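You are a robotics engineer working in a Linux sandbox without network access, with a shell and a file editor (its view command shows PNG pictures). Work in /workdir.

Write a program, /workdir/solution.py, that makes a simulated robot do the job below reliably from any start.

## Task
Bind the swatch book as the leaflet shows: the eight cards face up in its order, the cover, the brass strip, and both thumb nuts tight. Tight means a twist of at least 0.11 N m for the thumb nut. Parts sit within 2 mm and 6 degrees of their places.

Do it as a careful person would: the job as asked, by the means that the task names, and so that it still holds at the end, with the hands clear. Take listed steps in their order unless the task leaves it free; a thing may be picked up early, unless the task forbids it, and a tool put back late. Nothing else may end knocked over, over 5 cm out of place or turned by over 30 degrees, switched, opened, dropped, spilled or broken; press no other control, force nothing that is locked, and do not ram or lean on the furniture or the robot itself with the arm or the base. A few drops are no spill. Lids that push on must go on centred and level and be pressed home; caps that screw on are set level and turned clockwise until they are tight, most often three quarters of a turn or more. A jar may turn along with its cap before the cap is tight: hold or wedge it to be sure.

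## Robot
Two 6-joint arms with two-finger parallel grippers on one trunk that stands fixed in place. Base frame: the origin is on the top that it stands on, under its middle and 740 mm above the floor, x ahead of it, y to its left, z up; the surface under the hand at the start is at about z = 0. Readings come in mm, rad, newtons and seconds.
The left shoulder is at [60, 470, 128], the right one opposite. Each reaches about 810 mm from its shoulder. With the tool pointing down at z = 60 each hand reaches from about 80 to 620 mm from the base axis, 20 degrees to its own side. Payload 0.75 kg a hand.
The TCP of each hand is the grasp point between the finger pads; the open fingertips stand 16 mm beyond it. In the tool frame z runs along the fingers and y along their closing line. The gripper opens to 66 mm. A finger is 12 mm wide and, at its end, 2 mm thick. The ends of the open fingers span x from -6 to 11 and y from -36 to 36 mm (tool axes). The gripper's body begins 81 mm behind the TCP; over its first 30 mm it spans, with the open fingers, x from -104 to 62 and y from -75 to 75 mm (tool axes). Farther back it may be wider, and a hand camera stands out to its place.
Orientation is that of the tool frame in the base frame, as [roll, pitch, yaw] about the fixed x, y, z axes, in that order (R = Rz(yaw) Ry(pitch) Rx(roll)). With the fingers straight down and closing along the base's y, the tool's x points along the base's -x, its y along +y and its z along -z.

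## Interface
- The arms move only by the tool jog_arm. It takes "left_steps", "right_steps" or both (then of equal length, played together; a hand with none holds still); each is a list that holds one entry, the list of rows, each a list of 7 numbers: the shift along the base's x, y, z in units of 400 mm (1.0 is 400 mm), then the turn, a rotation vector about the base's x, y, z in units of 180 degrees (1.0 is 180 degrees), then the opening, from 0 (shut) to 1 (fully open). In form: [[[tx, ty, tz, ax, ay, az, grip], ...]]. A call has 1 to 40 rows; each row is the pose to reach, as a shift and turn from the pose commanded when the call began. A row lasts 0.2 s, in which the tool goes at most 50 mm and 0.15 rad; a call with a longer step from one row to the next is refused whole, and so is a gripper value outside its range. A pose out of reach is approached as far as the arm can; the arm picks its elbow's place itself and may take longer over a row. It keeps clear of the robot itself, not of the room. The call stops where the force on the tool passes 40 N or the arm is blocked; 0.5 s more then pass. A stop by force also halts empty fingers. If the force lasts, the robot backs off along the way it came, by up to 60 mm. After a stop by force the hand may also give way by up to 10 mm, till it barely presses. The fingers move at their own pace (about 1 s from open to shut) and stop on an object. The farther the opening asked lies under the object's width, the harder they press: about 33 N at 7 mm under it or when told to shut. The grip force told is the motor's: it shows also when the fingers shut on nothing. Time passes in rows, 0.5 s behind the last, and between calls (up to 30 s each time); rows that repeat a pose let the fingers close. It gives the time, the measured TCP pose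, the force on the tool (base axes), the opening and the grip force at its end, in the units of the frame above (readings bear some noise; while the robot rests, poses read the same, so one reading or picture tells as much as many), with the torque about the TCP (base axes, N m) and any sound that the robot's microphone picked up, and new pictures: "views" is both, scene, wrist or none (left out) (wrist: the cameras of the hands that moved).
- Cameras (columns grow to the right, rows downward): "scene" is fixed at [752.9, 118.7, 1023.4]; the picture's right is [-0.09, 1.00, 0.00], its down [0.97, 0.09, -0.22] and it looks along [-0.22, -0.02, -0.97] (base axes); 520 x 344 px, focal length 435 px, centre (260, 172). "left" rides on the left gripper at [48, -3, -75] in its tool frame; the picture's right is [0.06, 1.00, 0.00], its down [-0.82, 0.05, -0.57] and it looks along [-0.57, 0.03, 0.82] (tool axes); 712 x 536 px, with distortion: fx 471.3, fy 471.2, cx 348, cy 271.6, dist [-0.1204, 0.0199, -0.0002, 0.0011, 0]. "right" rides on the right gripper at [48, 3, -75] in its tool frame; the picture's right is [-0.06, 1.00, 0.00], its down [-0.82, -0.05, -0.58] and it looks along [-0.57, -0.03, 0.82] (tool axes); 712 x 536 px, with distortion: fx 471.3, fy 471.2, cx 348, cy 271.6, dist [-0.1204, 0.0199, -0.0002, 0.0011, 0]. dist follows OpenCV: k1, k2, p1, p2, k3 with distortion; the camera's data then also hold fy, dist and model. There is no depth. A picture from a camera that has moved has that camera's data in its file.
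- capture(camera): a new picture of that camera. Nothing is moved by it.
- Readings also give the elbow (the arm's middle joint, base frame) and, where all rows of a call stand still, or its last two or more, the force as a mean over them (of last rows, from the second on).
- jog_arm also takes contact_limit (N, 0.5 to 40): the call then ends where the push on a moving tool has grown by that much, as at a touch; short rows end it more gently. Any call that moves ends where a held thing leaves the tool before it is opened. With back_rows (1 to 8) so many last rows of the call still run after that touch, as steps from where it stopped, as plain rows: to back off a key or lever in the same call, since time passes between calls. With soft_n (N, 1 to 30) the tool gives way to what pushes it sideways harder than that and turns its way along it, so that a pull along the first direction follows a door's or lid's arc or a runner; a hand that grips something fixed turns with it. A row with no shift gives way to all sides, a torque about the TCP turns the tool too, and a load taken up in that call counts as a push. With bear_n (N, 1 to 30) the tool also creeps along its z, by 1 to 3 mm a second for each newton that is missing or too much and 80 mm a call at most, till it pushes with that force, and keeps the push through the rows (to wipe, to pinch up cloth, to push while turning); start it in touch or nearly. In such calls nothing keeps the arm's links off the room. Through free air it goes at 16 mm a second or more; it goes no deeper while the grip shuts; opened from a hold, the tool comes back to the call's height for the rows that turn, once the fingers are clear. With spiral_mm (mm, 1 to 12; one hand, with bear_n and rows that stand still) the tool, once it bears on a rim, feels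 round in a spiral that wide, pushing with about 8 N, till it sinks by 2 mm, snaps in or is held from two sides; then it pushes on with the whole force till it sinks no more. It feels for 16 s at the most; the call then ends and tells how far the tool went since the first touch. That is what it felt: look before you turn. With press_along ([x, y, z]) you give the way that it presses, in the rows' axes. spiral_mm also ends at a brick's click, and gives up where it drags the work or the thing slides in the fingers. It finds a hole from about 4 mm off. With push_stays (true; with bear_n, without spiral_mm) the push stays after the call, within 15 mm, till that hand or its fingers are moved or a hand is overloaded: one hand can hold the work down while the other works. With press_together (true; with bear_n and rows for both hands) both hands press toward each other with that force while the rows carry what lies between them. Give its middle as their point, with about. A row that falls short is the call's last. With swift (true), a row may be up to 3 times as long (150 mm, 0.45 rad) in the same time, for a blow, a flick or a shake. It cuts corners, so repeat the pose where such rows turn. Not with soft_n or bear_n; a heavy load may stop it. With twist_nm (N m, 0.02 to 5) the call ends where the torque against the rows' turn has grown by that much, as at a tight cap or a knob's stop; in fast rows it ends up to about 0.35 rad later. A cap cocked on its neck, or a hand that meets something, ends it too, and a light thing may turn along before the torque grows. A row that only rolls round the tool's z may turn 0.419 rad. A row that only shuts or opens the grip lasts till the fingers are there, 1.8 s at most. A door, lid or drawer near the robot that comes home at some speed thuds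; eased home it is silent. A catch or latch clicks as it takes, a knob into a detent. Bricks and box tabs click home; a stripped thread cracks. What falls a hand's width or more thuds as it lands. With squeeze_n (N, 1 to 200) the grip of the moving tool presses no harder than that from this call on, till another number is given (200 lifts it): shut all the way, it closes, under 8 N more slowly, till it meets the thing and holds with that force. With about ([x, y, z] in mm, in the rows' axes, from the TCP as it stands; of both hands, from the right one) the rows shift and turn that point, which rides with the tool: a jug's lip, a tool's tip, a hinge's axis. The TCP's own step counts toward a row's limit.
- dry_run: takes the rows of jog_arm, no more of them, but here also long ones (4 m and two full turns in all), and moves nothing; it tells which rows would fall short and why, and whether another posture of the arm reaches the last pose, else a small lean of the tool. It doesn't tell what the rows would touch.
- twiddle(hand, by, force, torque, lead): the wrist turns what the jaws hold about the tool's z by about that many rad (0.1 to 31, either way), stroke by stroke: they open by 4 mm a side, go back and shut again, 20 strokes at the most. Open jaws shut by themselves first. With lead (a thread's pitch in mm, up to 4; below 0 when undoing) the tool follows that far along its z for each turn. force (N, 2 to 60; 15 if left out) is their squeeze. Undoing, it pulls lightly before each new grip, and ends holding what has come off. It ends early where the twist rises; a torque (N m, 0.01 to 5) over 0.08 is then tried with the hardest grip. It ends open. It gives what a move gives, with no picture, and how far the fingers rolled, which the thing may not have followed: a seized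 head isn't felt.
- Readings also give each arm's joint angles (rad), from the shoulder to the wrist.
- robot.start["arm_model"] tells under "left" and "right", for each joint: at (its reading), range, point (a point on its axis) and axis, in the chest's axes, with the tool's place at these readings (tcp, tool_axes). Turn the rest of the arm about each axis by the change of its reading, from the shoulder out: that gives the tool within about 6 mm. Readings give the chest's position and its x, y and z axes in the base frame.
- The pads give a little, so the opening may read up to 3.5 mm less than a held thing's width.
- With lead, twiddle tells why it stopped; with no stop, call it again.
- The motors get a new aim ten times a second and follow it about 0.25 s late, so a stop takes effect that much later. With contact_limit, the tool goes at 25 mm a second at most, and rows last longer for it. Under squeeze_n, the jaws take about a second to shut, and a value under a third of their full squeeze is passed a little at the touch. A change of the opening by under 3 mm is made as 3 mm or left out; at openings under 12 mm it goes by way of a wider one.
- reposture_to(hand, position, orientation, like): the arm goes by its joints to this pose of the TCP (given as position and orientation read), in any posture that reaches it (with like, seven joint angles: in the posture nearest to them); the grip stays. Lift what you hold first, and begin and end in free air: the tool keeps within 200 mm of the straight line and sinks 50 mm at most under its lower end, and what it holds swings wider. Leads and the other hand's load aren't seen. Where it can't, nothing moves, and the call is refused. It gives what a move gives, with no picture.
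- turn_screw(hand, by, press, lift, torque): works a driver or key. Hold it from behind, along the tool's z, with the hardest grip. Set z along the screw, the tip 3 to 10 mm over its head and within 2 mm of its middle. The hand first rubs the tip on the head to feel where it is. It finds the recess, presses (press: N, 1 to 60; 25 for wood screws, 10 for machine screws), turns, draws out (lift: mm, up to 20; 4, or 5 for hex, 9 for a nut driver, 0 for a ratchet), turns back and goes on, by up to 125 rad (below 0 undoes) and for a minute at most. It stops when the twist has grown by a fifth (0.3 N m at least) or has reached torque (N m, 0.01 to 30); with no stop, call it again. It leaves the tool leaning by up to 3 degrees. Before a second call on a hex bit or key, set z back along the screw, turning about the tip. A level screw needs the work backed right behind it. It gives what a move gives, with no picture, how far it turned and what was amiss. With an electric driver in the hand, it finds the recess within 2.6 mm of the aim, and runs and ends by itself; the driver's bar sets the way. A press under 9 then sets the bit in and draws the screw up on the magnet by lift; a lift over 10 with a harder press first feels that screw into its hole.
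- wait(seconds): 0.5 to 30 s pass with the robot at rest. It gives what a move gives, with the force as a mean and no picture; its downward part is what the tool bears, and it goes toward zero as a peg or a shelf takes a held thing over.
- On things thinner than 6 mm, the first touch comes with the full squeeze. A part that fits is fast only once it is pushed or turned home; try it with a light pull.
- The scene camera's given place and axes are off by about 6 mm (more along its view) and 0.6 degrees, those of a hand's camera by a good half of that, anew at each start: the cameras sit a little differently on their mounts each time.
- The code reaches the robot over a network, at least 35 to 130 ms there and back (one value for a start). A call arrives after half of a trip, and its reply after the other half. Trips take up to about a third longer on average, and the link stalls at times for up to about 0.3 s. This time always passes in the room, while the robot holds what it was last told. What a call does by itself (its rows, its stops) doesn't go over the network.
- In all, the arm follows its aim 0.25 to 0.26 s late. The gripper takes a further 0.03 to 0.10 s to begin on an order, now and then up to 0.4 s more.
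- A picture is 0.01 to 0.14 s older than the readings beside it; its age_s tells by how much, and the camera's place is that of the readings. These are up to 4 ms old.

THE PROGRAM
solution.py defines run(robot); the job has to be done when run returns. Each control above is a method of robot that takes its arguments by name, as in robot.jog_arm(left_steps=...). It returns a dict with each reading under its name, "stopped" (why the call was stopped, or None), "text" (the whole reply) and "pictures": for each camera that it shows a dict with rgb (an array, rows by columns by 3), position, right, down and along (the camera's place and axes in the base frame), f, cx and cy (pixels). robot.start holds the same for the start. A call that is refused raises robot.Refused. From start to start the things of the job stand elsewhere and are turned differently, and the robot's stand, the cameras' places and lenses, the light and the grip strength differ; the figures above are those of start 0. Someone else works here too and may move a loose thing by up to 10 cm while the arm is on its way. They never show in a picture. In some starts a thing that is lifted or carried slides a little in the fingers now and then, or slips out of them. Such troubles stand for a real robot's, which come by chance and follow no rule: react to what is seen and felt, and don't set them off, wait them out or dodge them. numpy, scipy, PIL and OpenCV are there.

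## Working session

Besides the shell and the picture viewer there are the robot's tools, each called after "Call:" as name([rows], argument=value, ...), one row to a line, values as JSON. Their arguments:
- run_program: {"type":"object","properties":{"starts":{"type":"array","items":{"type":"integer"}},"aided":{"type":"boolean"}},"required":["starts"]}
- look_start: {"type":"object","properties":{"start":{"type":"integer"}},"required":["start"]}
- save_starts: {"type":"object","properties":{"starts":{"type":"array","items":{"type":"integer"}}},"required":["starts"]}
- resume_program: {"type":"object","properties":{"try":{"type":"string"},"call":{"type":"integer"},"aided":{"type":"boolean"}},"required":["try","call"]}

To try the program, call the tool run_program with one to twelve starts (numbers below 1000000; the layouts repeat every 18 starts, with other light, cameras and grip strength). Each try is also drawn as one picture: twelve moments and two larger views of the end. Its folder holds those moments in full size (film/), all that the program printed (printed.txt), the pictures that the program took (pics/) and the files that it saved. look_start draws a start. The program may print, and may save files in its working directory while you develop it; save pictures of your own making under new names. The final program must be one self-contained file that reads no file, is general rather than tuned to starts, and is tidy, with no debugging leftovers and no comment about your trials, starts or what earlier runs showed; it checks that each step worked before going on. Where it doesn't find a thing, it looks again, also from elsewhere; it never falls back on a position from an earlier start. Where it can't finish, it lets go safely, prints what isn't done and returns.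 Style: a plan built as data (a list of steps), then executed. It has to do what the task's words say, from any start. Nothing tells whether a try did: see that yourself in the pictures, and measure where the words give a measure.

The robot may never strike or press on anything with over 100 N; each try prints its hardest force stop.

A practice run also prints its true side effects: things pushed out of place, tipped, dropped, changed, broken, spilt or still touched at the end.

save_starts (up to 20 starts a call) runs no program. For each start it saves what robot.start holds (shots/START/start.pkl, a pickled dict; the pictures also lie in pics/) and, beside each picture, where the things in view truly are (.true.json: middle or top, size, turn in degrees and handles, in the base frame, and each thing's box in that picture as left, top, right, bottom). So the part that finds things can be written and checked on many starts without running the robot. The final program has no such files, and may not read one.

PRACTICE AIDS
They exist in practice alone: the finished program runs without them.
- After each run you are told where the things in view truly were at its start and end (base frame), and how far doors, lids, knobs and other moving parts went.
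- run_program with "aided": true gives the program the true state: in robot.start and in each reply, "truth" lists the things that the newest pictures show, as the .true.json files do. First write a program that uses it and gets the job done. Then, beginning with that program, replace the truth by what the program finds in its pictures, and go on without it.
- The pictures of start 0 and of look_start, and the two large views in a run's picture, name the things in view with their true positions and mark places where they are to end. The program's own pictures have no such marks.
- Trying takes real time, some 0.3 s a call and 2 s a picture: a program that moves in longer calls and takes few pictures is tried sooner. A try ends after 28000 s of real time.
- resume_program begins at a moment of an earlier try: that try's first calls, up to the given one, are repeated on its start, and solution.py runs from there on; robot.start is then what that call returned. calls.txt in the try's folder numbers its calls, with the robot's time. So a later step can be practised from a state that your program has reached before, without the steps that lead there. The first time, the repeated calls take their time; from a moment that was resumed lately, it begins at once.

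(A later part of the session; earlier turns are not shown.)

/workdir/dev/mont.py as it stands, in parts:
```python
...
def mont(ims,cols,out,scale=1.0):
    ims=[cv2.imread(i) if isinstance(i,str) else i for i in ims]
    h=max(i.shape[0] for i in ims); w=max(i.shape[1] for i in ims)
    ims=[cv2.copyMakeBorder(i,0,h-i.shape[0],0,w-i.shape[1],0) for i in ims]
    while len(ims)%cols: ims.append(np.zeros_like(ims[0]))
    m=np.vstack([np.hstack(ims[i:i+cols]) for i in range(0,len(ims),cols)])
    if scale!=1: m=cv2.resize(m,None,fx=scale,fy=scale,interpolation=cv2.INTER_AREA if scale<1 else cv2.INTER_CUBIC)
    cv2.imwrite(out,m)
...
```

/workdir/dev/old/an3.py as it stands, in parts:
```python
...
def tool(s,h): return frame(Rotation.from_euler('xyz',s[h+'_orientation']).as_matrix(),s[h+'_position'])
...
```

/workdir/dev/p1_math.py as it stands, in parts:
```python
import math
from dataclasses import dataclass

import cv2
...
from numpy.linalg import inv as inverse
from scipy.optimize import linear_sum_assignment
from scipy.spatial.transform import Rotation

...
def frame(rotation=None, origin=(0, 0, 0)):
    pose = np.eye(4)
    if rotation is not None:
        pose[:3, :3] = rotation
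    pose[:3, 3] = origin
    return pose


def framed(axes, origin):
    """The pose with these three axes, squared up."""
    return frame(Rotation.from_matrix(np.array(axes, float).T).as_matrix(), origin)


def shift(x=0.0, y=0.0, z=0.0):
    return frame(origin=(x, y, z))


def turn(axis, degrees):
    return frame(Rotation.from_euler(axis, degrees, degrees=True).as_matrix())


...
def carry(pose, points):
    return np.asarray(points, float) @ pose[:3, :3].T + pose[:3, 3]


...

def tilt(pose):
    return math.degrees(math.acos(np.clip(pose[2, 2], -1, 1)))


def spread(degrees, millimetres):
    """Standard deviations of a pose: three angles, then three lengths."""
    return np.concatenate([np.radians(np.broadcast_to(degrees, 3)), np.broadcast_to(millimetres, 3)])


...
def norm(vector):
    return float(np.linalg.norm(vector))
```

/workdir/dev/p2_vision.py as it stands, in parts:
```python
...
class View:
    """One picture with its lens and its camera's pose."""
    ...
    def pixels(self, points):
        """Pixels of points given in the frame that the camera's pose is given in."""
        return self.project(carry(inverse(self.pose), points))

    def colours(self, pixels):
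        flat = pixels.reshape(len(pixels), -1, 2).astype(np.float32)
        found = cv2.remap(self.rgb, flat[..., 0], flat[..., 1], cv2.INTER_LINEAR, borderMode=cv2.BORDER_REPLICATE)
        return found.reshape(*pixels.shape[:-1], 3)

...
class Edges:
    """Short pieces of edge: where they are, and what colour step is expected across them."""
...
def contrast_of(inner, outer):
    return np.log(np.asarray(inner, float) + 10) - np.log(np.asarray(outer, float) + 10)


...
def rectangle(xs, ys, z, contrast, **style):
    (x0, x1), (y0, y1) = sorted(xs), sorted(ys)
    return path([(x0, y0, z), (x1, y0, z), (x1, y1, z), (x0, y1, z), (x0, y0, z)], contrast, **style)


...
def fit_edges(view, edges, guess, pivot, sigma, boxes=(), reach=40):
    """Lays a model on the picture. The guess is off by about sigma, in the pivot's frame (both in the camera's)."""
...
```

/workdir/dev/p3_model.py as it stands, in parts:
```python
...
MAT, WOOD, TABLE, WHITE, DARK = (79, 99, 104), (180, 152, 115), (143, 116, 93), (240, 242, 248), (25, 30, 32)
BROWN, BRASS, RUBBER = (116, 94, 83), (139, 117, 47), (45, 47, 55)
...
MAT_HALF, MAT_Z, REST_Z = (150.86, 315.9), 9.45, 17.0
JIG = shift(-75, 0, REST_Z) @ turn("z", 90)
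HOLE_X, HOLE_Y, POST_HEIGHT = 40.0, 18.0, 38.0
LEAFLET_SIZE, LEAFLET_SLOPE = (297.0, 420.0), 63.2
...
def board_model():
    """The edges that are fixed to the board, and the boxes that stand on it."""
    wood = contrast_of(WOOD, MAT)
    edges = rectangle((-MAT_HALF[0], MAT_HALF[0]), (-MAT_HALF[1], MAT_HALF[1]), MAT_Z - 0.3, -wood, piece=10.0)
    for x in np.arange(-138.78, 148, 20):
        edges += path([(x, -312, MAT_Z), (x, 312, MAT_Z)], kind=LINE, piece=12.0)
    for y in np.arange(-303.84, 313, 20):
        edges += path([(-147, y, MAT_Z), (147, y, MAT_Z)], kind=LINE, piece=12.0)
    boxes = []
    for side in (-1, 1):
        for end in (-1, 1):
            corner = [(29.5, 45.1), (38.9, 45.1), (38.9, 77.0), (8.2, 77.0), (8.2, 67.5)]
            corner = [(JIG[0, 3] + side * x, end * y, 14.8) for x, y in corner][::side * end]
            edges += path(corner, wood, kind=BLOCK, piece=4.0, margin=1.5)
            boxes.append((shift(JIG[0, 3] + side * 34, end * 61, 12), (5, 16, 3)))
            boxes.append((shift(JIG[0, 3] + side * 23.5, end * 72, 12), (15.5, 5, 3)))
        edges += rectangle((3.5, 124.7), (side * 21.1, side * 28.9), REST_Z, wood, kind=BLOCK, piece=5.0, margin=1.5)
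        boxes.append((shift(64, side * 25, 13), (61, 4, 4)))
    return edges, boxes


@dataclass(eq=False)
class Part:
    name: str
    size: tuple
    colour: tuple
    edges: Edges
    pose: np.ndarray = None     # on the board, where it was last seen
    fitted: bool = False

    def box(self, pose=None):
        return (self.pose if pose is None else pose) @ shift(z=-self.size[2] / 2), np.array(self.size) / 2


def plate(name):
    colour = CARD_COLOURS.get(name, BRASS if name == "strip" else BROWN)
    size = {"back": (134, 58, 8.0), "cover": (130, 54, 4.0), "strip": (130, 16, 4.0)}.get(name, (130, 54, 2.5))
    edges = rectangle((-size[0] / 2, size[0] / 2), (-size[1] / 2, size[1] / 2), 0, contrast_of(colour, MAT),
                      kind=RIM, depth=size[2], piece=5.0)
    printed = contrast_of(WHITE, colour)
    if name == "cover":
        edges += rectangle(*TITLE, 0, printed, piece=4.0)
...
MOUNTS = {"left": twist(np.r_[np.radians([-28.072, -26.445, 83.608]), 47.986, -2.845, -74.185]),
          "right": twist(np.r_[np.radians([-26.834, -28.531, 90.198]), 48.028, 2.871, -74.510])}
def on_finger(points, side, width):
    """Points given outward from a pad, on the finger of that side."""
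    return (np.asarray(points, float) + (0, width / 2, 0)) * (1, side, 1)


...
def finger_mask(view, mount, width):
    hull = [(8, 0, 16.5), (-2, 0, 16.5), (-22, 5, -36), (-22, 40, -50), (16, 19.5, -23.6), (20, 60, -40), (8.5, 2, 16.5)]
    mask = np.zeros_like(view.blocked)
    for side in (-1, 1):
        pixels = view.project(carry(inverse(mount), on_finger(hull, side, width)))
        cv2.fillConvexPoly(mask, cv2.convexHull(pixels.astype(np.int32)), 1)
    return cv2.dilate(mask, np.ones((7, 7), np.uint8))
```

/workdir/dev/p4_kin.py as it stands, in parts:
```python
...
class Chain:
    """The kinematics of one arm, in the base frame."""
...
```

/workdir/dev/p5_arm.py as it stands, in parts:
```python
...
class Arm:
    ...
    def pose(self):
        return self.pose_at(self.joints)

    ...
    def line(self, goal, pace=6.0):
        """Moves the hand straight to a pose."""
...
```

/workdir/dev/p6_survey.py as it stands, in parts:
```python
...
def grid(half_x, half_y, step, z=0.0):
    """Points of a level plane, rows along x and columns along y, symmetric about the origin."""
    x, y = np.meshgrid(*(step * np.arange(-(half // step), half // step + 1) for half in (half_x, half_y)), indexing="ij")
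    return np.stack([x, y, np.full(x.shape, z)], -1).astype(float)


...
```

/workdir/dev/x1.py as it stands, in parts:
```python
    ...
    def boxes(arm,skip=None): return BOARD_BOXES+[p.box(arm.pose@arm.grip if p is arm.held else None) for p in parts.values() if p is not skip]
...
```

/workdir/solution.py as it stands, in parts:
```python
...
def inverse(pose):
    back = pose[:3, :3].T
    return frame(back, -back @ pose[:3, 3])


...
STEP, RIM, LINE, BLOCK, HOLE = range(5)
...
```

```bash
cd /workdir/dev && cat x1.py devtools.py lib.py t_survey.py mont.py
```

```text
BOARD_EDGES, BOARD_BOXES = board_model()
def run(robot):
    st=robot.start
    bt=[t for t in st['truth'] if 'board' in t['name']][0]
    board=shift(*bt['centre'][:2],0)
    arms={h:Arm(robot,h,board) for h in ('left','right')}
    parts={k:plate(k) for k in LEAFLET_ORDER+['back']}
    for k,T in layout().items(): parts[k].pose=T
    n=[0]
    def boxes(arm,skip=None): return BOARD_BOXES+[p.box(arm.pose@arm.grip if p is arm.held else None) for p in parts.values() if p is not skip]
    def look(arm,tag,which=(),picture=None):
        v=arm.view(picture); arm.learn(); v.pose=arm.pose@arm.mount; d=arm.doubt(); sg=np.hypot(1.3*d,spread(.4,1.2)); piv=inverse(arm.mount)
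        wide=max(d[:3])>.015; E=BOARD_EDGES
        if wide:
            for p in parts.values(): E=E+p.edges.at(p.pose)
        ft=fit_edges(v,E,inverse(v.pose),piv,sg,boxes(arm),80 if wide else 24); before=arm.pose
        seen=inverse(ft.pose)@piv
        if ft.share>.4: arm.learn(seen,ft.covariance)
        v.pose=arm.pose@arm.mount; im=draw(v,ft)
        print(f'{n[0]} {tag} {arm.hand} board {ft.found:.0f} {ft.share:.2f} miss',deg(gap(before,seen)),'sd',deg(np.sqrt(np.diag(ft.covariance))),'at',show(arm.pose),'w',arm.width)
        for p in which:
            g=arm.pose@arm.grip if p is arm.held else p.pose; gc=inverse(v.pose)@g
            f=fit_edges(v,p.edges,gc,gc,spread((3,5,2),2) if p is arm.held else spread((1,1,1),(2,2,1)),[(inverse(g)@b,h) for b,h in boxes(arm,p)],40); T=v.pose@f.pose; draw(v,f,im)
            print(f'      {p.name} {f.found:.0f} {f.share:.2f} change',deg(untwist(inverse(g)@T)),'sd',deg(np.sqrt(np.diag(f.covariance))),'at',show(T))
            if p is arm.held: arm.grip=arm.mount@f.pose
            else: p.pose=T
        cv2.imwrite(f'o{n[0]:02d}.jpg',im); n[0]+=1
    def P(x,y,z,yaw,lean): return shift(x,y,z)@turn('z',yaw)@DOWN@turn('y',lean)
    def go(arm,T): arm.follow([arm.joints_for(T)],45)
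    def settle(arm,T,**k):
        c=robot.calls; arm.come_down(T,k.get('within',.5)); print('        settle',robot.calls-c,deg(gap(arm.pose,T)))
    class Rec:
        def __init__(s,r): s.r=r; s.calls=0; s.start=r.start
        def __getattr__(s,k):
            def f(**kw):
                s.calls+=1; return getattr(s.r,k)(**kw)
            return f
    robot=Rec(robot)
    for h,a in arms.items():
        a.robot=robot
        v=View(st['pictures'][h]); a.mount=inverse(fit_edges(v,finger_edges(a.width),inverse(MOUNTS[h]),np.eye(4),spread(.35,4),(),60).pose)
        look(a,'start',picture=st['pictures'][h])
    L,R=arms['left'],arms['right']
    go(R,inverse(board)@P(280,-440,200,0,0)); go(L,inverse(board)@P(280,440,200,0,0)); robot.capture(camera='scene')
    go(L,P(0,150,170,0,10)); look(L,'cal'); go(L,P(-40,60,140,90,20)); look(L,'cal')
    height=0
    for name,flip,lean,sq in (('red',180,-0,10),('green',0,18,10),('purple',0,-20,20),('orange',0,20,33)):
        p=parts[name]; a=L
        g=turn('z',flip)@DOWN@turn('y',lean); tips=carry(g,TIP_CORNERS); dip=4+.04*abs(lean)
        g=shift(-tips[:,0].mean()*1.0,0,-p.size[2]-dip-tips[:,2].min())@g
        if name=='red': g=turn('z',180)@g
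        up=lambda T,z: shift(z=z)@T
        go(a,up(p.pose@g,100)); a.line(up(p.pose@g,50),20); look(a,'over',[p])
        a.line(up(p.pose@g,25)); look(a,'near',[p]); settle(a,up(p.pose@g,12),within=.8)
        for z in (6,2,0): a.nudge((up(p.pose@g,z)-a.pose)[:3,3]*(.6,.6,1))
        print('        at',deg(gap(p.pose@g,a.pose)))
        r=a.set_opening(0,squeeze_n=sq); print('   grip',a.width,r['left_grip_force'],r['stopped'])
        a.held,a.grip=p,inverse(a.pose)@p.pose; 
        a.line(up(a.pose,20),6); look(a,'lift',[p]); a.line(up(a.pose,70),20)
        height+=p.size[2]; seat=lambda z: parts['back'].pose@shift(z=z)@inverse(a.grip)
        go(a,seat(85)); a.line(seat(65),10); look(a,'above',[p])
        settle(a,seat(44.5),within=.4); look(a,'hover',[p])
        z=44; end=height+1.5-carry(inverse(a.grip),TIP_CORNERS)[:,2].min()-p.size[2]
        while z>end:
            z=max(end,z-5); a.nudge((seat(z)-a.pose)[:3,3]*(.6,.6,1)); print('     down',z,deg(gap(a.pose,seat(z))))
            if z==34 or z==end: look(a,'down',[p])
        a.set_opening(66); a.held=None; p.pose=parts['back'].pose@shift(z=height)
        a.line(up(a.pose,60),10); look(a,'placed',[p]); a.line(up(a.pose,40),20)
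    go(L,inverse(board)@P(280,440,200,0,0)); robot.capture(camera='scene')

import pickle,time,json,os
np.set_printoptions(linewidth=200,suppress=True,precision=2)
def layout():
    c,a,b=80,188,275; z=19.5
    d={'black':(-c,-a,z,0),'purple':(c,b,z,180),'blue':(-c,-b,z,180),'green':(c,a,z,0),'yellow':(c,-b,z,180),'orange':(-c,b,z,180),'red':(-c,a,z,0),'pink':(c,-a,z,180),'cover':(35,0,21,90),'strip':(108,0,21,90),'back':(-75,0,17,90)}
    return {k:shift(*v[:3])@turn('z',v[3]) for k,v in d.items()}
def draw(view,fit,im=None,s=1):
    if im is None: im=cv2.resize(view.rgb[:,:,::-1].astype(np.uint8),None,fx=s,fy=s,interpolation=cv2.INTER_CUBIC)
    if fit.edges is None: return im
    a=view.project(carry(fit.pose,fit.edges.point-fit.edges.half*.6)); b=view.project(carry(fit.pose,fit.edges.point+fit.edges.half*.6))
    for p,q,w in zip(a,b,fit.weight):
        cv2.line(im,tuple((((p+.5)*s-.5)*16).astype(int)),tuple((((q+.5)*s-.5)*16).astype(int)),(0,255,0) if w>.15 else (0,0,255),1,cv2.LINE_AA,4)
    return im
def deg(d): return np.concatenate([np.degrees(d[:3]),d[3:]])
def show(T): return np.r_[T[:3,3],Rotation.from_matrix(T[:3,:3]).as_euler('xyz',degrees=True)]
import sys,pickle,json,time,glob,os
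sys.path.insert(0,'/workdir/dev')
for f in sorted(glob.glob('/workdir/dev/p[0-9]*.py')): exec(compile(open(f).read(),f,'exec'))
from mont import mont
exec(open('/workdir/dev/devtools.py').read())
exec(open('/workdir/dev/lib.py').read())
def tname(n):
    for k in LEAFLET_ORDER+['back','leaflet','board','nut']:
        if k in n.split(): return k
def test(pic,truth,tag):
    t0=time.time(); v=View(pic); B=find_board(v)
    if B is None: print(tag,'NO BOARD'); return
    T={}; nuts=[]
    for t in truth:
        k=tname(t['name'])
        if k=='nut': nuts.append(t['centre'])
        else: T[k]=t
    Bt=shift(*T['board']['centre'][:2],0)
    s,Lf=find_leaflet(v); block_out(v,carry(Lf,[(x,y,0) for x in (3,-300) for y in (-214,214)]))
    parts=[plate(k) for k in LEAFLET_ORDER]
    out=[]; bx=[(JIG,(67,29,0))]; sc=[]; lay=layout(); worst=0; wa=0
    for p in parts:
        q,pose=find_plate(v,p,bx); p.pose=pose; sc.append(q)
        if pose is not None: bx.append(p.box()); sc.append(0); sc[-1]=find_plate(v,p,bx)[0]
        if pose is None: out.append(p.name+' NONE'); continue
        d=norm((pose-lay[p.name])[:2,3]); a=abs((heading(pose)-heading(lay[p.name])+180)%360-180)
        if p.name=='strip': a=min(a,180-a)
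        if d>6 or a>6: out.append(f'{p.name} {d:.0f} {a:.0f} {q:.2f}')
        else: worst=max(worst,d); wa=max(wa,a)
    ns=find_nuts(v,[p.box() for p in parts if p.pose is not None]+[(JIG,(67,29,0))])
    nn=[(round(float(s),2),round(min([norm(carry(Bt,P[:3,3])[:2]-c[:2]) for c in nuts] or [99]))) for s,P in ns[:4]]
    lt=T.get('leaflet')
    le=''
    if lt: Lt=inverse(Bt)@shift(*lt['centre'][:2])@turn('z',lt['yaw']-90)@shift(96.5); le=np.r_[(Lf-Lt)[:2,3],heading(Lf)-heading(Lt)].round()
    print(tag,show(inverse(Bt)@B)[[0,1,5]].round(1),f'worst {worst:.1f} {wa:.0f} min {min(sc[::2]):.2f} {LEAFLET_ORDER[np.argmin(sc[::2])]} false {max(sc[1::2]):.2f} {LEAFLET_ORDER[np.argmax(sc[1::2])]}',out,nn,f'leaf {s:.2f}',le,f'{time.time()-t0:.1f}s')
if __name__=='__main__':
  for i in sys.argv[1:]:
    st=pickle.load(open(f'../shots/{i}/start.pkl','rb'))
    test(st['pictures']['scene'],json.load(open(f'../shots/{i}/pics/000_scene.true.json'))['things'],i)
import sys,cv2,numpy as np
def mont(ims,cols,out,scale=1.0):
    ims=[cv2.imread(i) if isinstance(i,str) else i for i in ims]
    h=max(i.shape[0] for i in ims); w=max(i.shape[1] for i in ims)
    ims=[cv2.copyMakeBorder(i,0,h-i.shape[0],0,w-i.shape[1],0) for i in ims]
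    while len(ims)%cols: ims.append(np.zeros_like(ims[0]))
    m=np.vstack([np.hstack(ims[i:i+cols]) for i in range(0,len(ims),cols)])
    if scale!=1: m=cv2.resize(m,None,fx=scale,fy=scale,interpolation=cv2.INTER_AREA if scale<1 else cv2.INTER_CUBIC)
    cv2.imwrite(out,m)
if __name__=='__main__':
    mont(sys.argv[4:],int(sys.argv[2]),sys.argv[1],float(sys.argv[3]))
```

```bash
cd /workdir && ls runs runs/011* runs/011*/pics; cat runs/011*/printed.txt | cut -c1-220
```

```text
runs:
002_start1
003_start0
004_start0
005_start0
005_start5
005_start8
006_start0
007_start0
008_start0
008_start8
009_start0
010_start0
011_start0

runs/011_start0:
calls.txt
film
film.png
o00.jpg
o01.jpg
o02.jpg
o03.jpg
o04.jpg
o05.jpg
o06.jpg
o07.jpg
o08.jpg
o09.jpg
o10.jpg
o11.jpg
pics
printed.txt
solution.py

runs/011_start0/pics:
000_left.json
000_left.png
000_right.json
000_right.png
000_scene.json
000_scene.png
010_scene.json
010_scene.png
014_left.json
014_left.png
018_left.json
018_left.png
023_left.json
023_left.png
026_left.json
026_left.png
038_left.json
038_left.png
045_left.json
045_left.png
052_left.json
052_left.png
056_left.json
056_left.png
063_left.json
063_left.png
067_left.json
067_left.png
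0 start left board 1060 0.74 miss [-3.82 -1.    1.36 -4.32 -7.29  0.72] sd [0.04 0.05 0.02 0.27 0.33 0.22] at [-186.21  113.    323.03 -177.06    0.27 -178.75] w 66.1
1 start right board 867 0.74 miss [ 1.05  0.81  0.19  0.43 -0.58  0.63] sd [0.04 0.04 0.02 0.13 0.22 0.17] at [-172.87 -102.27  215.33 -179.77   -1.48 -179.18] w 66.1
2 cal left board 209 0.83 miss [-0.1   0.11  0.07 -2.25  3.89 -2.98] sd [0.11 0.11 0.07 0.29 0.39 0.21] at [ -2.54 155.2  156.57 179.36 -11.42 179.93] w 66.1
3 cal left board 212 0.75 miss [ 0.18 -0.19  0.07 -0.28 -0.05 -0.1 ] sd [0.12 0.1  0.06 0.2  0.33 0.25] at [-38.73  57.89 140.52 179.89 -17.26 -90.04] w 66.1
4 over left board 143 0.64 miss [-0.05  0.1  -0.2  -0.82  0.02 -0.23] sd [0.09 0.07 0.05 0.11 0.2  0.22] at [-79.77 189.21  78.74 179.93  -0.4  179.44] w 66.1
      red 126 1.00 change [ 0.    0.02 -0.02  0.07  0.12 -0.43] sd [0.43 0.27 0.07 0.2  0.05 0.22] at [-79.93 188.12  19.07   0.     0.02  -0.02]
5 near left board 115 0.60 miss [ 0.02 -0.04  0.01  0.    0.08 -0.01] sd [0.09 0.08 0.05 0.1  0.16 0.21] at [ -78.05  188.33   53.25 -179.93    0.02 -179.97] w 66.1
      red 125 1.00 change [ 0.04 -0.09 -0.02 -0.01 -0.03  0.01] sd [0.34 0.2  0.06 0.18 0.04 0.16] at [-79.94 188.09  19.08   0.04  -0.06  -0.04]
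        settle 4 [-0.01  0.43  0.17 -0.42  0.45 -1.22]
        at [ 0.03 -0.44 -0.12 -0.68 -0.23 -0.01]
   grip 53.5 7.8 None
6 lift left board 64 0.53 miss [ 0.1  -0.02  0.07 -0.05  0.03  0.42] sd [0.18 0.12 0.06 0.11 0.25 0.27] at [-78.83 187.67  47.69 179.89   0.32 179.79] w 53.5
      red 120 1.00 change [-0.12 -0.13  0.3  -0.    0.16  0.01] sd [0.25 0.13 0.05 0.14 0.03 0.1 ] at [-79.47 187.67  40.1   -0.2   -0.19  -0.02]
7 above left board 107 0.47 miss [-0.03 -0.01  0.02 -0.16 -0.22 -0.02] sd [0.21 0.09 0.04 0.2  0.43 0.25] at [-74.79  -1.13  90.04 179.88   0.21 -90.02] w 53.5
      red 121 1.00 change [ 0.31  0.01  0.01  0.08  0.   -0.11] sd [0.26 0.14 0.05 0.15 0.03 0.1 ] at [-74.79  -1.7   82.35   0.12  -0.08  90.18]
        settle 5 [ 0.15  0.35 -0.26 -0.11 -0.07 -0.54]
8 hover left board 112 0.52 miss [-0.02  0.03  0.02  0.17 -0.04 -0.06] sd [0.16 0.08 0.04 0.15 0.3  0.2 ] at [ -74.78    0.63   69.69 -179.67   -0.02  -89.93] w 53.5
      red 120 0.99 change [ 0.13  0.02 -0.    0.37 -0.   -0.58] sd [0.29 0.14 0.05 0.16 0.04 0.11] at [-74.72   0.4   61.41  -0.2    0.18  90.27]
     down 39 [ 0.28  0.09 -0.35 -0.28 -0.82  0.07]
     down 34 [ 0.16  0.04 -0.31 -0.08 -1.1   0.09]
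9 down left board 120 0.60 miss [ 0.04 -0.07 -0.   -0.11 -0.   -0.25] sd [0.14 0.07 0.04 0.14 0.21 0.17] at [ -75.02    1.32   59.05 -179.8     0.01  -89.89] w 53.5
      red 108 0.90 change [ 0.64  0.01 -0.    4.63  0.1  -7.93] sd [0.34 0.14 0.05 0.21 0.07 0.12] at [-75.08   5.66  42.84   0.57   0.16  90.31]
     down 29 [ 0.16 -0.45 -0.31 -0.48 -5.61  6.53]
     down 24 [ 0.16 -0.45 -0.32 -1.29 -5.21  4.23]
     down 19 [ 0.03 -0.66 -0.06 -1.3  -4.7   4.26]
     down 14 [ 0.13 -0.76  0.11 -1.52 -3.99  1.44]
     down 9.497827059886099 [ 0.01 -0.87  0.09 -1.83 -3.89  0.16]
10 down left board 128 0.62 miss [-0.05 -0.09 -0.01 -0.2   0.12 -0.02] sd [0.12 0.06 0.04 0.11 0.15 0.12] at [-73.38  -0.95  42.54 179.93   0.14 -90.3 ] w 53.5
      red 4 0.11 change [ 0.34  1.28 -0.15  0.04 -0.81 -0.31] sd [2.85 1.46 0.74 2.   0.89 1.94] at [-72.78   3.47  26.02   1.19   1.32  89.78]
11 placed left board 232 0.59 miss [ 0.04  0.05 -0.02  0.27  0.12  0.14] sd [0.12 0.08 0.04 0.15 0.25 0.21] at [-72.24  -2.4   98.28 179.92   0.   -90.35] w 66.1
      red 120 0.95 change [ 0.53  0.15  0.16 -1.   -1.19 -0.88] sd [0.57 0.35 0.08 0.26 0.05 0.28] at [-73.81  -1.    18.62   0.53   0.15  90.16]
Traceback (most recent call last):
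  File "solution.py", line 733, in run
    go(a,up(p.pose@g,100)); a.line(up(p.pose@g,50),20); look(a,'over',[p])
    ~~^^^^^^^^^^^^^^^^^^^^
  File "solution.py", line 709, in go
    def go(arm,T): arm.follow([arm.joints_for(T)],45)
                   ~~~~~~~~~~^^^^^^^^^^^^^^^^^^^^^^^^
  File "solution.py", line 600, in follow
    lead = np.clip(3 * (joints - last) + lag, -self.SLACK, self.SLACK) - lag
                        ~~~~~~~^~~~~~
TypeError: unsupported operand type(s) for -: 'NoneType' and 'float'
```

View /workdir/start0/pics/000_scene.png

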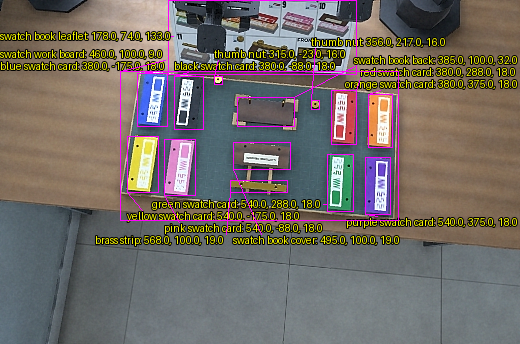

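```bash
cd /workdir/runs/011_start0/pics && python3 /workdir/dev/mont.py /tmp/m.png 2 1.0 023_left.png 038_left.png 045_left.png 052_left.png
```

```text
(no output)
```

View /tmp/m.png

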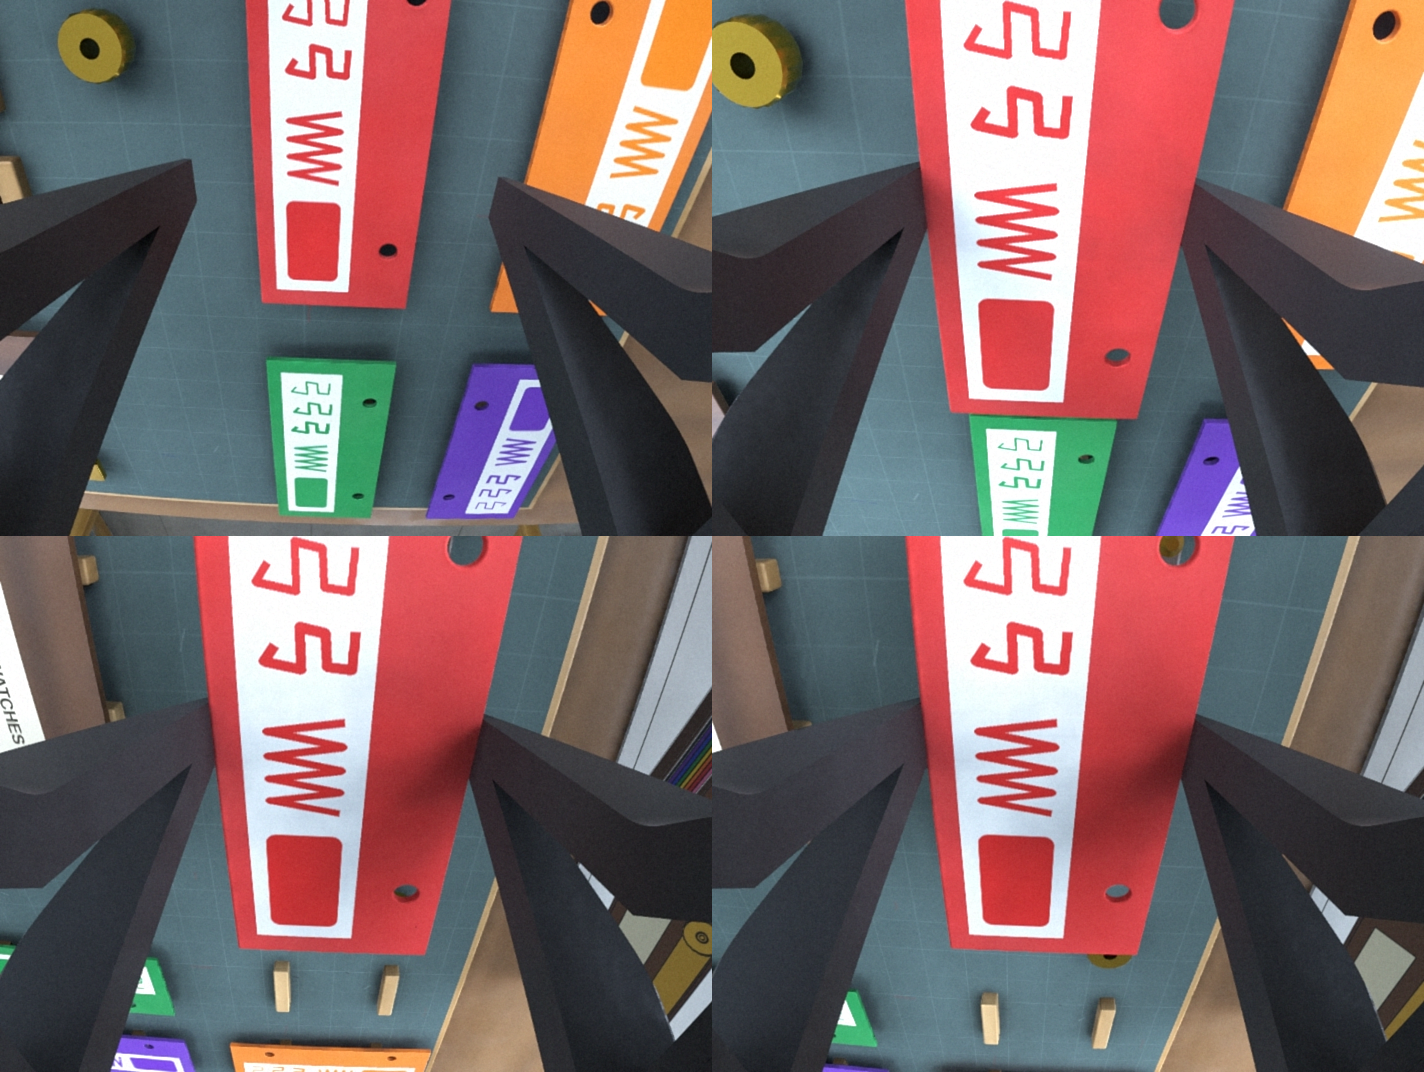

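```bash
cd /workdir/dev && cat > t_rest.py <<'E'
exec(open('/workdir/dev/lib.py').read())
def load(run,n,cam):
    d=json.load(open(f'../runs/{run}/pics/{n:03d}_{cam}.json')); d['rgb']=cv2.imread(f'../runs/{run}/pics/{n:03d}_{cam}.png')[:,:,::-1]
    return d
p=load('011_start0',67,'left'); print({k:v for k,v in p.items() if k!='rgb'})
E,BX=board_model()
ims=[]
for n,at in ((67,[ -72.24 , -2.4 ,  98.28 ,179.92  , 0.  , -90.35]),(45,[-74.79 , -1.13 , 90.04 ,179.88 ,  0.21, -90.02])):
    p=load('011_start0',n,'left'); v=View(p)
    T=frame(Rotation.from_euler('xyz',at[3:],degrees=True).as_matrix(),at[:3])@MOUNTS['left']
    v.blocked=finger_mask(v,MOUNTS['left'],66 if n==67 else 53.5)
    f=fit_edges(v,E,inverse(T),inverse(MOUNTS['left']),spread(1,3),BX,24); v.pose=inverse(f.pose); print(f.share)
    for z in (17,):
        pts=grid(45,35,.1,z)+(-80,188,0); im=v.colours(v.pixels(pts))[:,:,::-1].astype(np.uint8).copy()
        for k in range(0,900,50): cv2.line(im,(0,k),(8,k),(0,255,255))
        for k in range(0,700,50): cv2.line(im,(k,0),(k,8),(0,255,255))
        ims.append(im)
mont(ims,2,'/tmp/m.png')
E
python3 t_rest.py
```

```text
{'position': [393.6, 52.3, 168.3], 'right': [-0.9996, -0.0189, 0.0219], 'down': [-0.0012, 0.7809, 0.6246], 'along': [-0.029, 0.6243, -0.7806], 'f': 471.3, 'cx': 348.0, 'cy': 271.6, 'fy': 471.2, 'dist': [-0.1204, 0.0199, -0.0002, 0.0011, 0], 'model': 'radial', 'age_s': 0.03}
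0.4181184668989547
0.22520661157024793
```

View /tmp/m.png

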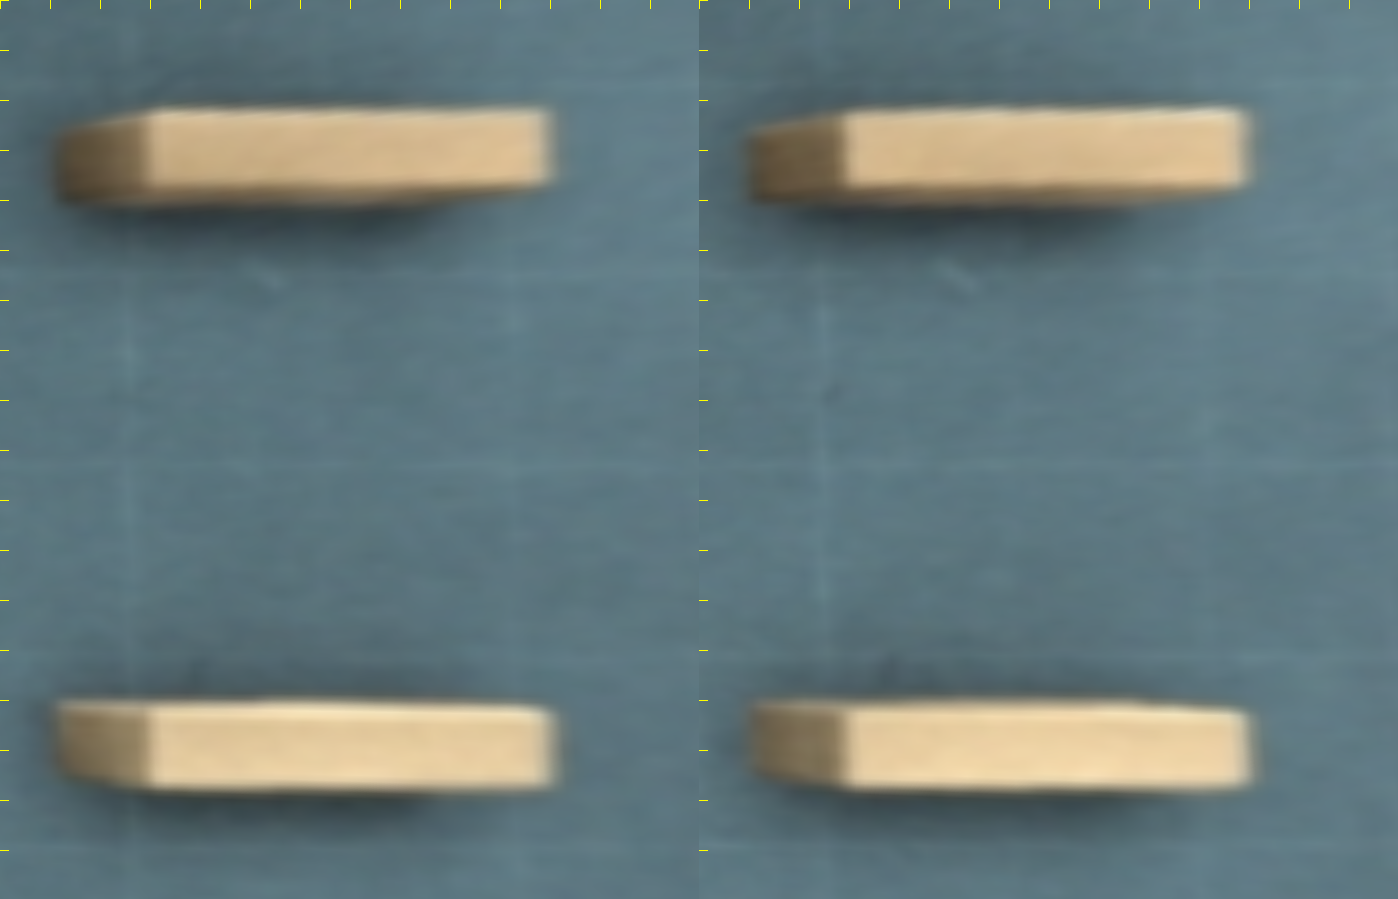

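```bash
cd /workdir/runs/011_start0/pics && python3 /workdir/dev/mont.py /tmp/m.png 2 1.0 067_left.png 018_left.png; cat /workdir/runs/011_start0/calls.txt | head -70 | cut -c1-200
```

```text
1 5.0 s jog_arm
2 8.8 s jog_arm
3 12.5 s jog_arm
4 14.3 s jog_arm
5 18.1 s jog_arm
6 21.4 s jog_arm
7 21.5 s capture
8 25.3 s jog_arm
9 29.1 s jog_arm
10 29.1 s capture
11 33.0 s jog_arm
12 35.0 s jog_arm
13 35.1 s capture
14 39.0 s jog_arm
15 40.4 s jog_arm
16 42.9 s jog_arm
17 43.0 s capture
18 46.1 s jog_arm
19 46.2 s capture
20 47.9 s jog_arm
21 50.5 s jog_arm
22 51.9 s jog_arm
23 52.8 s jog_arm
24 54.4 s jog_arm
25 55.6 s jog_arm
26 56.5 s jog_arm
27 58.7 s jog_arm
28 61.3 s jog_arm
29 61.3 s capture
30 63.9 s jog_arm
31 67.6 s jog_arm
32 70.8 s jog_arm
33 73.2 s jog_arm
34 73.2 s capture
35 75.2 s jog_arm
36 78.0 s jog_arm
37 79.5 s jog_arm
38 80.5 s jog_arm
39 81.2 s jog_arm
40 81.3 s capture
41 82.9 s jog_arm
42 84.2 s jog_arm
43 84.3 s capture
44 85.8 s jog_arm
45 87.0 s jog_arm
46 88.4 s jog_arm
47 89.6 s jog_arm
48 90.7 s jog_arm
49 90.8 s capture
50 92.3 s jog_arm
51 96.1 s jog_arm
52 96.2 s capture
53 98.2 s jog_arm
```

View /tmp/m.png

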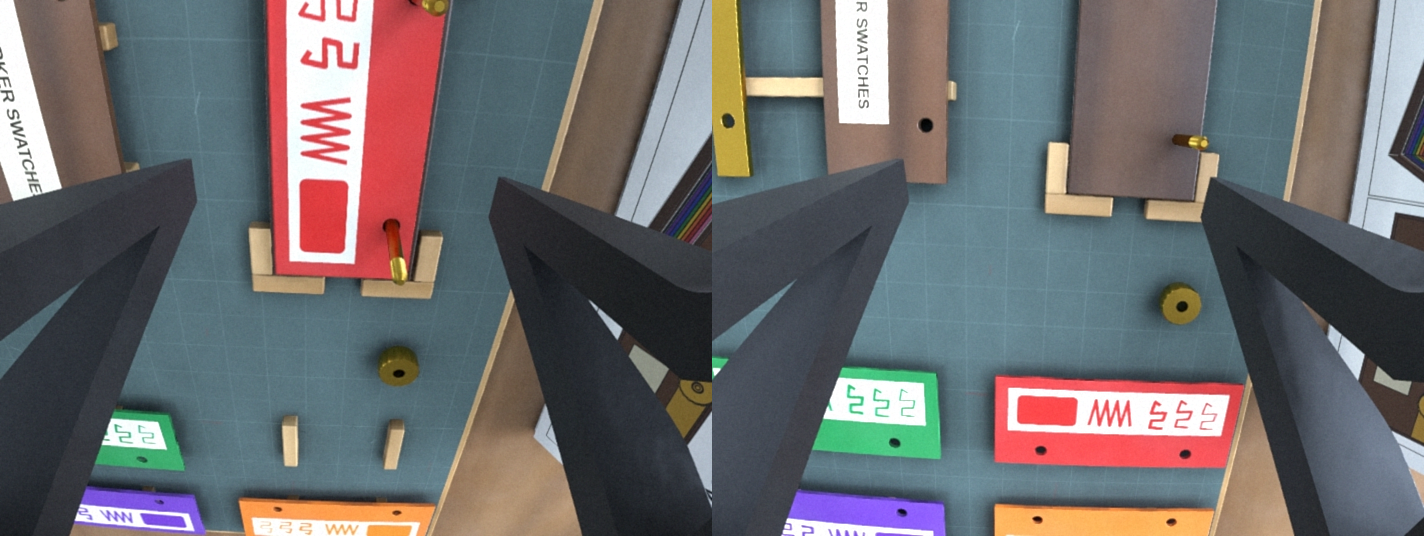

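```bash
cd /workdir; ls runs/003_start0/pics runs/002_start1/pics | head -60; python3 - <<'E'
import cv2
im=cv2.imread('/workdir/runs/011_start0/pics/010_scene.png'); cv2.imwrite('/tmp/m.png',cv2.resize(im[:240,90:440],None,fx=3.5,fy=3.5,interpolation=cv2.INTER_CUBIC))
E
```

```text
runs/002_start1/pics:
000_left.json
000_left.png
000_right.json
000_right.png
000_scene.json
000_scene.png

runs/003_start0/pics:
000_left.json
000_left.png
000_right.json
000_right.png
000_scene.json
000_scene.png
003_left.json
003_left.png
005_left.json
005_left.png
008_left.json
008_left.png
011_left.json
011_left.png
014_left.json
014_left.png
016_left.json
016_left.png
019_left.json
019_left.png
021_left.json
021_left.png
023_left.json
023_left.png
025_left.json
025_left.png
027_left.json
027_left.png
030_left.json
030_left.png
032_left.json
032_left.png
034_left.json
034_left.png
038_left.json
038_left.png
040_left.json
040_left.png
041_scene.json
041_scene.png
```

View /tmp/m.png

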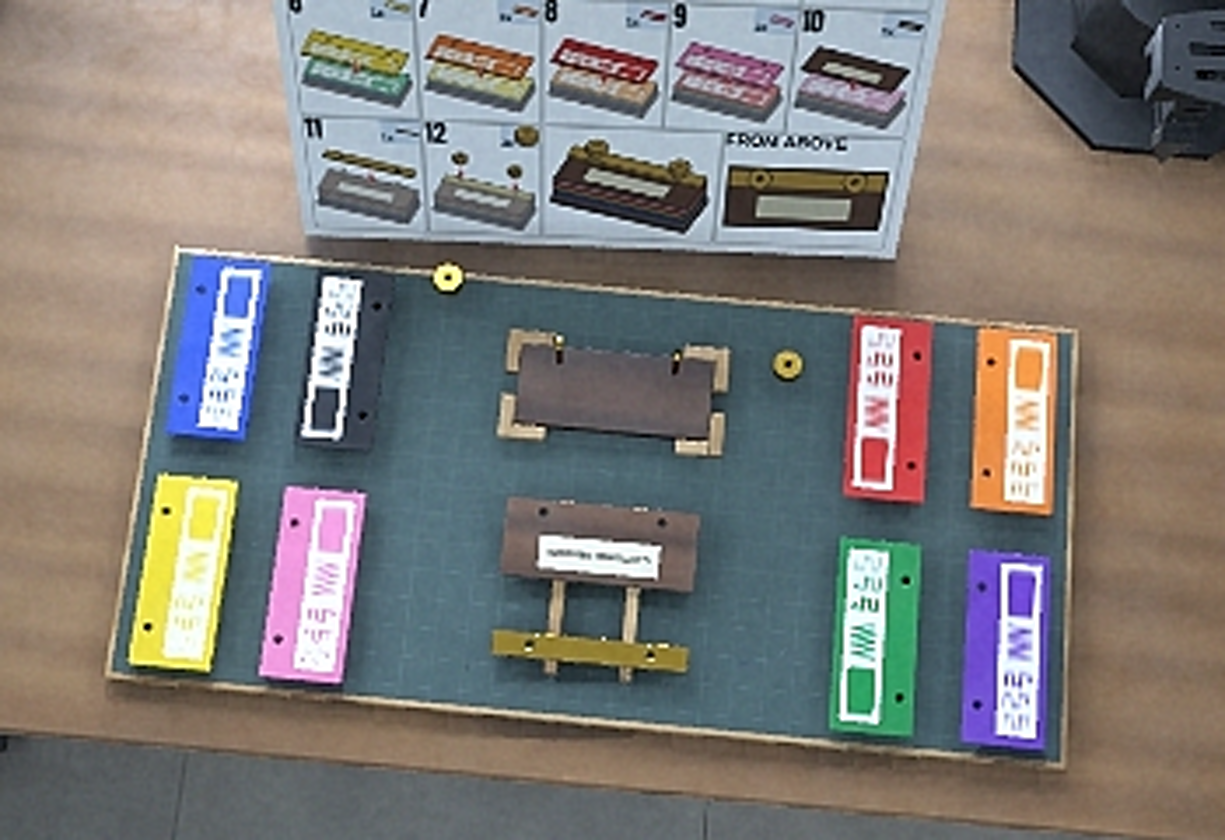

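```bash
cd /workdir/dev && python3 - <<'E'
import re
s=open('p1_math.py').read()
s=s.replace("import math\nfrom dataclasses import dataclass\n","import itertools\nimport math\nfrom dataclasses import dataclass\n").replace("from scipy.optimize import linear_sum_assignment\n","")
s=s.replace('''def tilt(pose):
    return math.degrees(math.acos(np.clip(pose[2, 2], -1, 1)))
''','''def tilt(pose):
    """Degrees by which the z axis is off the vertical, be it up or down."""
    return math.degrees(math.acos(min(abs(pose[2, 2]), 1.0)))


def raised(pose, by):
    return shift(z=by) @ pose
''')
s+='''

def least_gap(balls, boxes):
    """The room between balls (x, y, z, radius) and boxes (pose of the middle, half sizes); below 0 they overlap."""
    backs, halves = inverse(np.array([pose for pose, _ in boxes])), np.array([half for _, half in boxes])
    beyond = np.abs(balls[:, :3] @ backs[:, :3, :3].transpose(0, 2, 1) + backs[:, None, :3, 3]) - halves[:, None]
    distance = np.linalg.norm(beyond.clip(min=0), axis=2) + beyond.max(2).clip(max=0)
    return float(np.min(distance - balls[:, 3]))
'''
open('p1_math.py','w').write(s)

s=open('p3_model.py').read()
s=s.replace('''JIG = shift(-75, 0, REST_Z) @ turn("z", 90)
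''','''BOARD_HALF = (155.0, 320.0)
JIG = shift(-75, 0, REST_Z) @ turn("z", 90)
CARD_RESTS = [shift(x, side * y, REST_Z) for x in (-80, 80) for side in (-1, 1) for y in (188, 275)]
''')
s=s.replace('''        boxes.append((shift(64, side * 25, 13), (61, 4, 4)))
    return edges, boxes
''','''        boxes.append((shift(64, side * 25, 13), (61, 4, 4)))
        for rest in CARD_RESTS:
            edges += rectangle((side * 26, side * 34), (-20, 20), 0, wood, kind=BLOCK, piece=5.0, margin=1.5).at(rest)
            boxes.append((rest @ shift(side * 30, 0, -4), (4, 20, 4)))
    return edges, boxes


def post_edges(eye, above):
    """The outlines of the back's two posts from a height upward, as they look from a point of the back's frame."""
    pieces = []
    for x in (-HOLE_X, HOLE_X):
        sight = np.array([x, HOLE_Y, POST_HEIGHT]) - eye
        away, slant = math.atan2(sight[1], sight[0]), norm(sight[:2]) / abs(sight[2])
        for side in (-1, 1):
            out = np.array([math.cos(away + side * math.pi / 2), math.sin(away + side * math.pi / 2), 0])
            for z in np.arange(POST_HEIGHT - 4, above + 1, -max(2.0, 1 / max(slant, 0.01))):
                pieces.append(((x, HOLE_Y, z) + out * (2.5 if z > POST_HEIGHT - 11.5 else 2.2), (0, 0, 0.9), out))
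        for angle in np.radians(np.arange(-80, 81, 20)):
            out = np.array([math.cos(away + angle), math.sin(away + angle), 0])
            radius, z = (1.3, POST_HEIGHT) if 3 * slant * math.cos(angle) > 1.2 else (2.5, POST_HEIGHT - 3)
            pieces.append(((x, HOLE_Y, z) + out * radius, np.cross((0, 0, 0.3), out), out))
    count = len(pieces)
    return Edges(*map(np.array, zip(*pieces)), np.tile(contrast_of(BRASS, MAT), (count, 1)), np.full(count, RIM), np.zeros(count))
''')
s+='''

def hand_balls(*widths):
    """Balls that cover the hand with its fingers at these openings."""
    finger = np.array([(x, y, 16.25 - 50 * up, 0.5 + 5 * up) for up in (0, 0.1, 0.25, 0.5, 0.8, 1.1, 1.5)
                       for x in np.linspace(-1.9 - 18 * up, 7.2 + 10 * up, 3) for y in (5 * up, 1.8 + 22 * up)])
    fingers = [np.column_stack([on_finger(finger[:, :3], side, width), finger[:, 3]]) for side in (-1, 1) for width in widths]
    body = [(x, y, z, 10) for x in np.linspace(-104, 62, 9) for y in np.linspace(-75, 75, 8) for z in (-81, -120, -160)
            if z == -81 or x in (-104, 62) or abs(y) == 75]
    return np.vstack(fingers + body + [(55, 0, -85, 28)])


def balls_at(pose, balls):
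    return np.column_stack([carry(pose, balls[:, :3]), balls[:, 3]])
'''
open('p3_model.py','w').write(s)
E
python3 - <<'E'
exec(open('/workdir/dev/lib.py').read())
st=pickle.load(open('/workdir/shots/0/start.pkl','rb'))
c=Chain(st['arm_model']['left'],framed(st['chest axes'],st['chest position']))
print(c.points,c.limits,c.tool[:3,3]); 
for a,b in ((1,2),(2,4)): print(norm(c.points[a]-c.points[b]))
print(carry(inverse(c.tool),c.points))
for i in range(18):
    T=json.load(open(f'/workdir/shots/{i}/pics/000_scene.true.json'))['things']
    print(i,[t['centre'] for t in T if 'board' in t['name']],[(t['centre'],t.get('yaw')) for t in T if 'leaflet' in t['name']],[t['centre'] for t in T if 'nut' in t['name']])
print([t for t in T if 'nut' in t['name'] or 'board' in t['name']])
E
```

```text
[[ 60.19 469.99  79.9 ]
 [ 60.19 469.99 127.9 ]
 [ 93.19 432.18 429.6 ]
 [218.26 288.76 491.2 ]
 [280.84 217.04 521.9 ]
 [279.44 218.64 417.2 ]] [[-3.05  3.05]
 [-1.82  1.22]
 [ 0.03  3.11]
 [-3.05  3.05]
 [-1.83  2.2 ]
 [-3.05  3.05]] [278.24 220.14 322.2 ]
305.8442904485876
300.03098173355363
[[ 215.48  245.51  248.95]
 [ 216.08  246.26  200.95]
 [ 186.82  213.3  -101.7 ]
 [  62.25   71.14 -167.13]
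 [  -0.09    0.06 -199.74]
 [  -0.      0.    -95.02]]
0 [[460.0, 100.0, 9.0]] [([178.0, 74.0, 133.0], 93.0)] [[315.0, -23.0, 16.0], [356.0, 217.0, 16.0]]
1 [[460.0, 100.0, 9.0]] [([175.0, 57.0, 133.0], 87.0)] [[454.0, -229.0, 8.0], [594.0, -5.0, 16.0]]
2 [[460.0, 50.0, 9.0]] [([171.0, 25.0, 133.0], 88.0)] [[312.0, 105.0, 16.0], [369.0, 173.0, 16.0]]
3 [[460.0, 50.0, 9.0]] [([180.0, 9.0, 133.0], 87.0)] [[469.0, -79.0, 16.0], [475.0, 173.0, 16.0]]
4 [[460.0, 100.0, 9.0]] [([179.0, 83.0, 133.0], 88.0)] [[317.0, 165.0, 16.0], [603.0, 53.0, 16.0]]
5 [[460.0, 50.0, 9.0]] [([174.0, 22.0, 133.0], 88.0)] [[350.0, 159.0, 16.0], [505.0, -73.0, 16.0]]
6 [[460.0, 100.0, 9.0]] [([172.0, 125.0, 133.0], 92.0)] [[613.0, 73.0, 16.0], [329.0, 164.0, 16.0]]
7 [[460.0, 100.0, 9.0]] [([185.0, 85.0, 133.0], 89.0)] [[329.0, 195.0, 16.0], [614.0, 134.0, 16.0]]
8 [[460.0, 100.0, 9.0]] [([179.0, -1.0, 133.0], 94.0)] [[500.0, -11.0, 16.0], [382.0, -4.0, 16.0]]
9 [[460.0, 100.0, 9.0]] [([181.0, 157.0, 133.0], 93.0)] [[614.0, 172.0, 16.0], [366.0, 215.0, 16.0]]
10 [[460.0, 100.0, 9.0]] [([189.0, 94.0, 133.0], 90.0)] [[577.0, -1.0, 16.0], [440.0, 209.0, 16.0]]
11 [[460.0, 100.0, 9.0]] [([179.0, 112.0, 133.0], 90.0)] [[318.0, 8.0, 16.0], [325.0, 66.0, 16.0]]
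12 [[460.0, 100.0, 9.0]] [([177.0, 116.0, 133.0], 93.0)] [[626.0, -33.0, 9.0], [344.0, 234.0, 16.0]]
13 [[460.0, 100.0, 9.0]] [([175.0, 98.0, 133.0], 88.0)] [[338.0, 212.0, 16.0], [378.0, 227.0, 16.0]]
14 [[460.0, 100.0, 9.0]] [([180.0, 152.0, 133.0], 92.0)] [[557.0, 209.0, 16.0], [320.0, -4.0, 16.0]]
15 [[460.0, 100.0, 9.0]] [([184.0, 95.0, 133.0], 92.0)] [[614.0, 173.0, 16.0], [566.0, 229.0, 16.0]]
16 [[460.0, 50.0, 9.0]] [([193.0, 46.0, 133.0], 90.0)] [[335.0, -66.0, 16.0], [443.0, 169.0, 16.0]]
17 [[460.0, 100.0, 9.0]] [([173.0, 96.0, 133.0], 92.0)] [[356.0, -4.0, 16.0], [587.0, 192.0, 16.0]]
[{'name': 'thumb nut', 'centre': [356.0, -4.0, 16.0], 'size': [20.0, 20.0, 13.0], 'yaw': 176.0, 'tilt': 0, 'foot_top_z': [9.0, 22.0], 'box': [218, 106, 227, 115]}, {'name': 'thumb nut', 'centre': [587.0, 192.0, 16.0], 'size': [20.0, 20.0, 13.0], 'yaw': 57.0, 'tilt': 0, 'foot_top_z': [9.0, 22.0], 'box': [275, 212, 284, 221]}, {'name': 'swatch work board', 'centre': [460.0, 100.0, 9.0], 'size': [640.0, 310.0, 17.0], 'yaw': 90.0, 'tilt': 0, 'foot_top_z': [0.0, 17.0], 'box': [105, 78, 393, 253]}]
```

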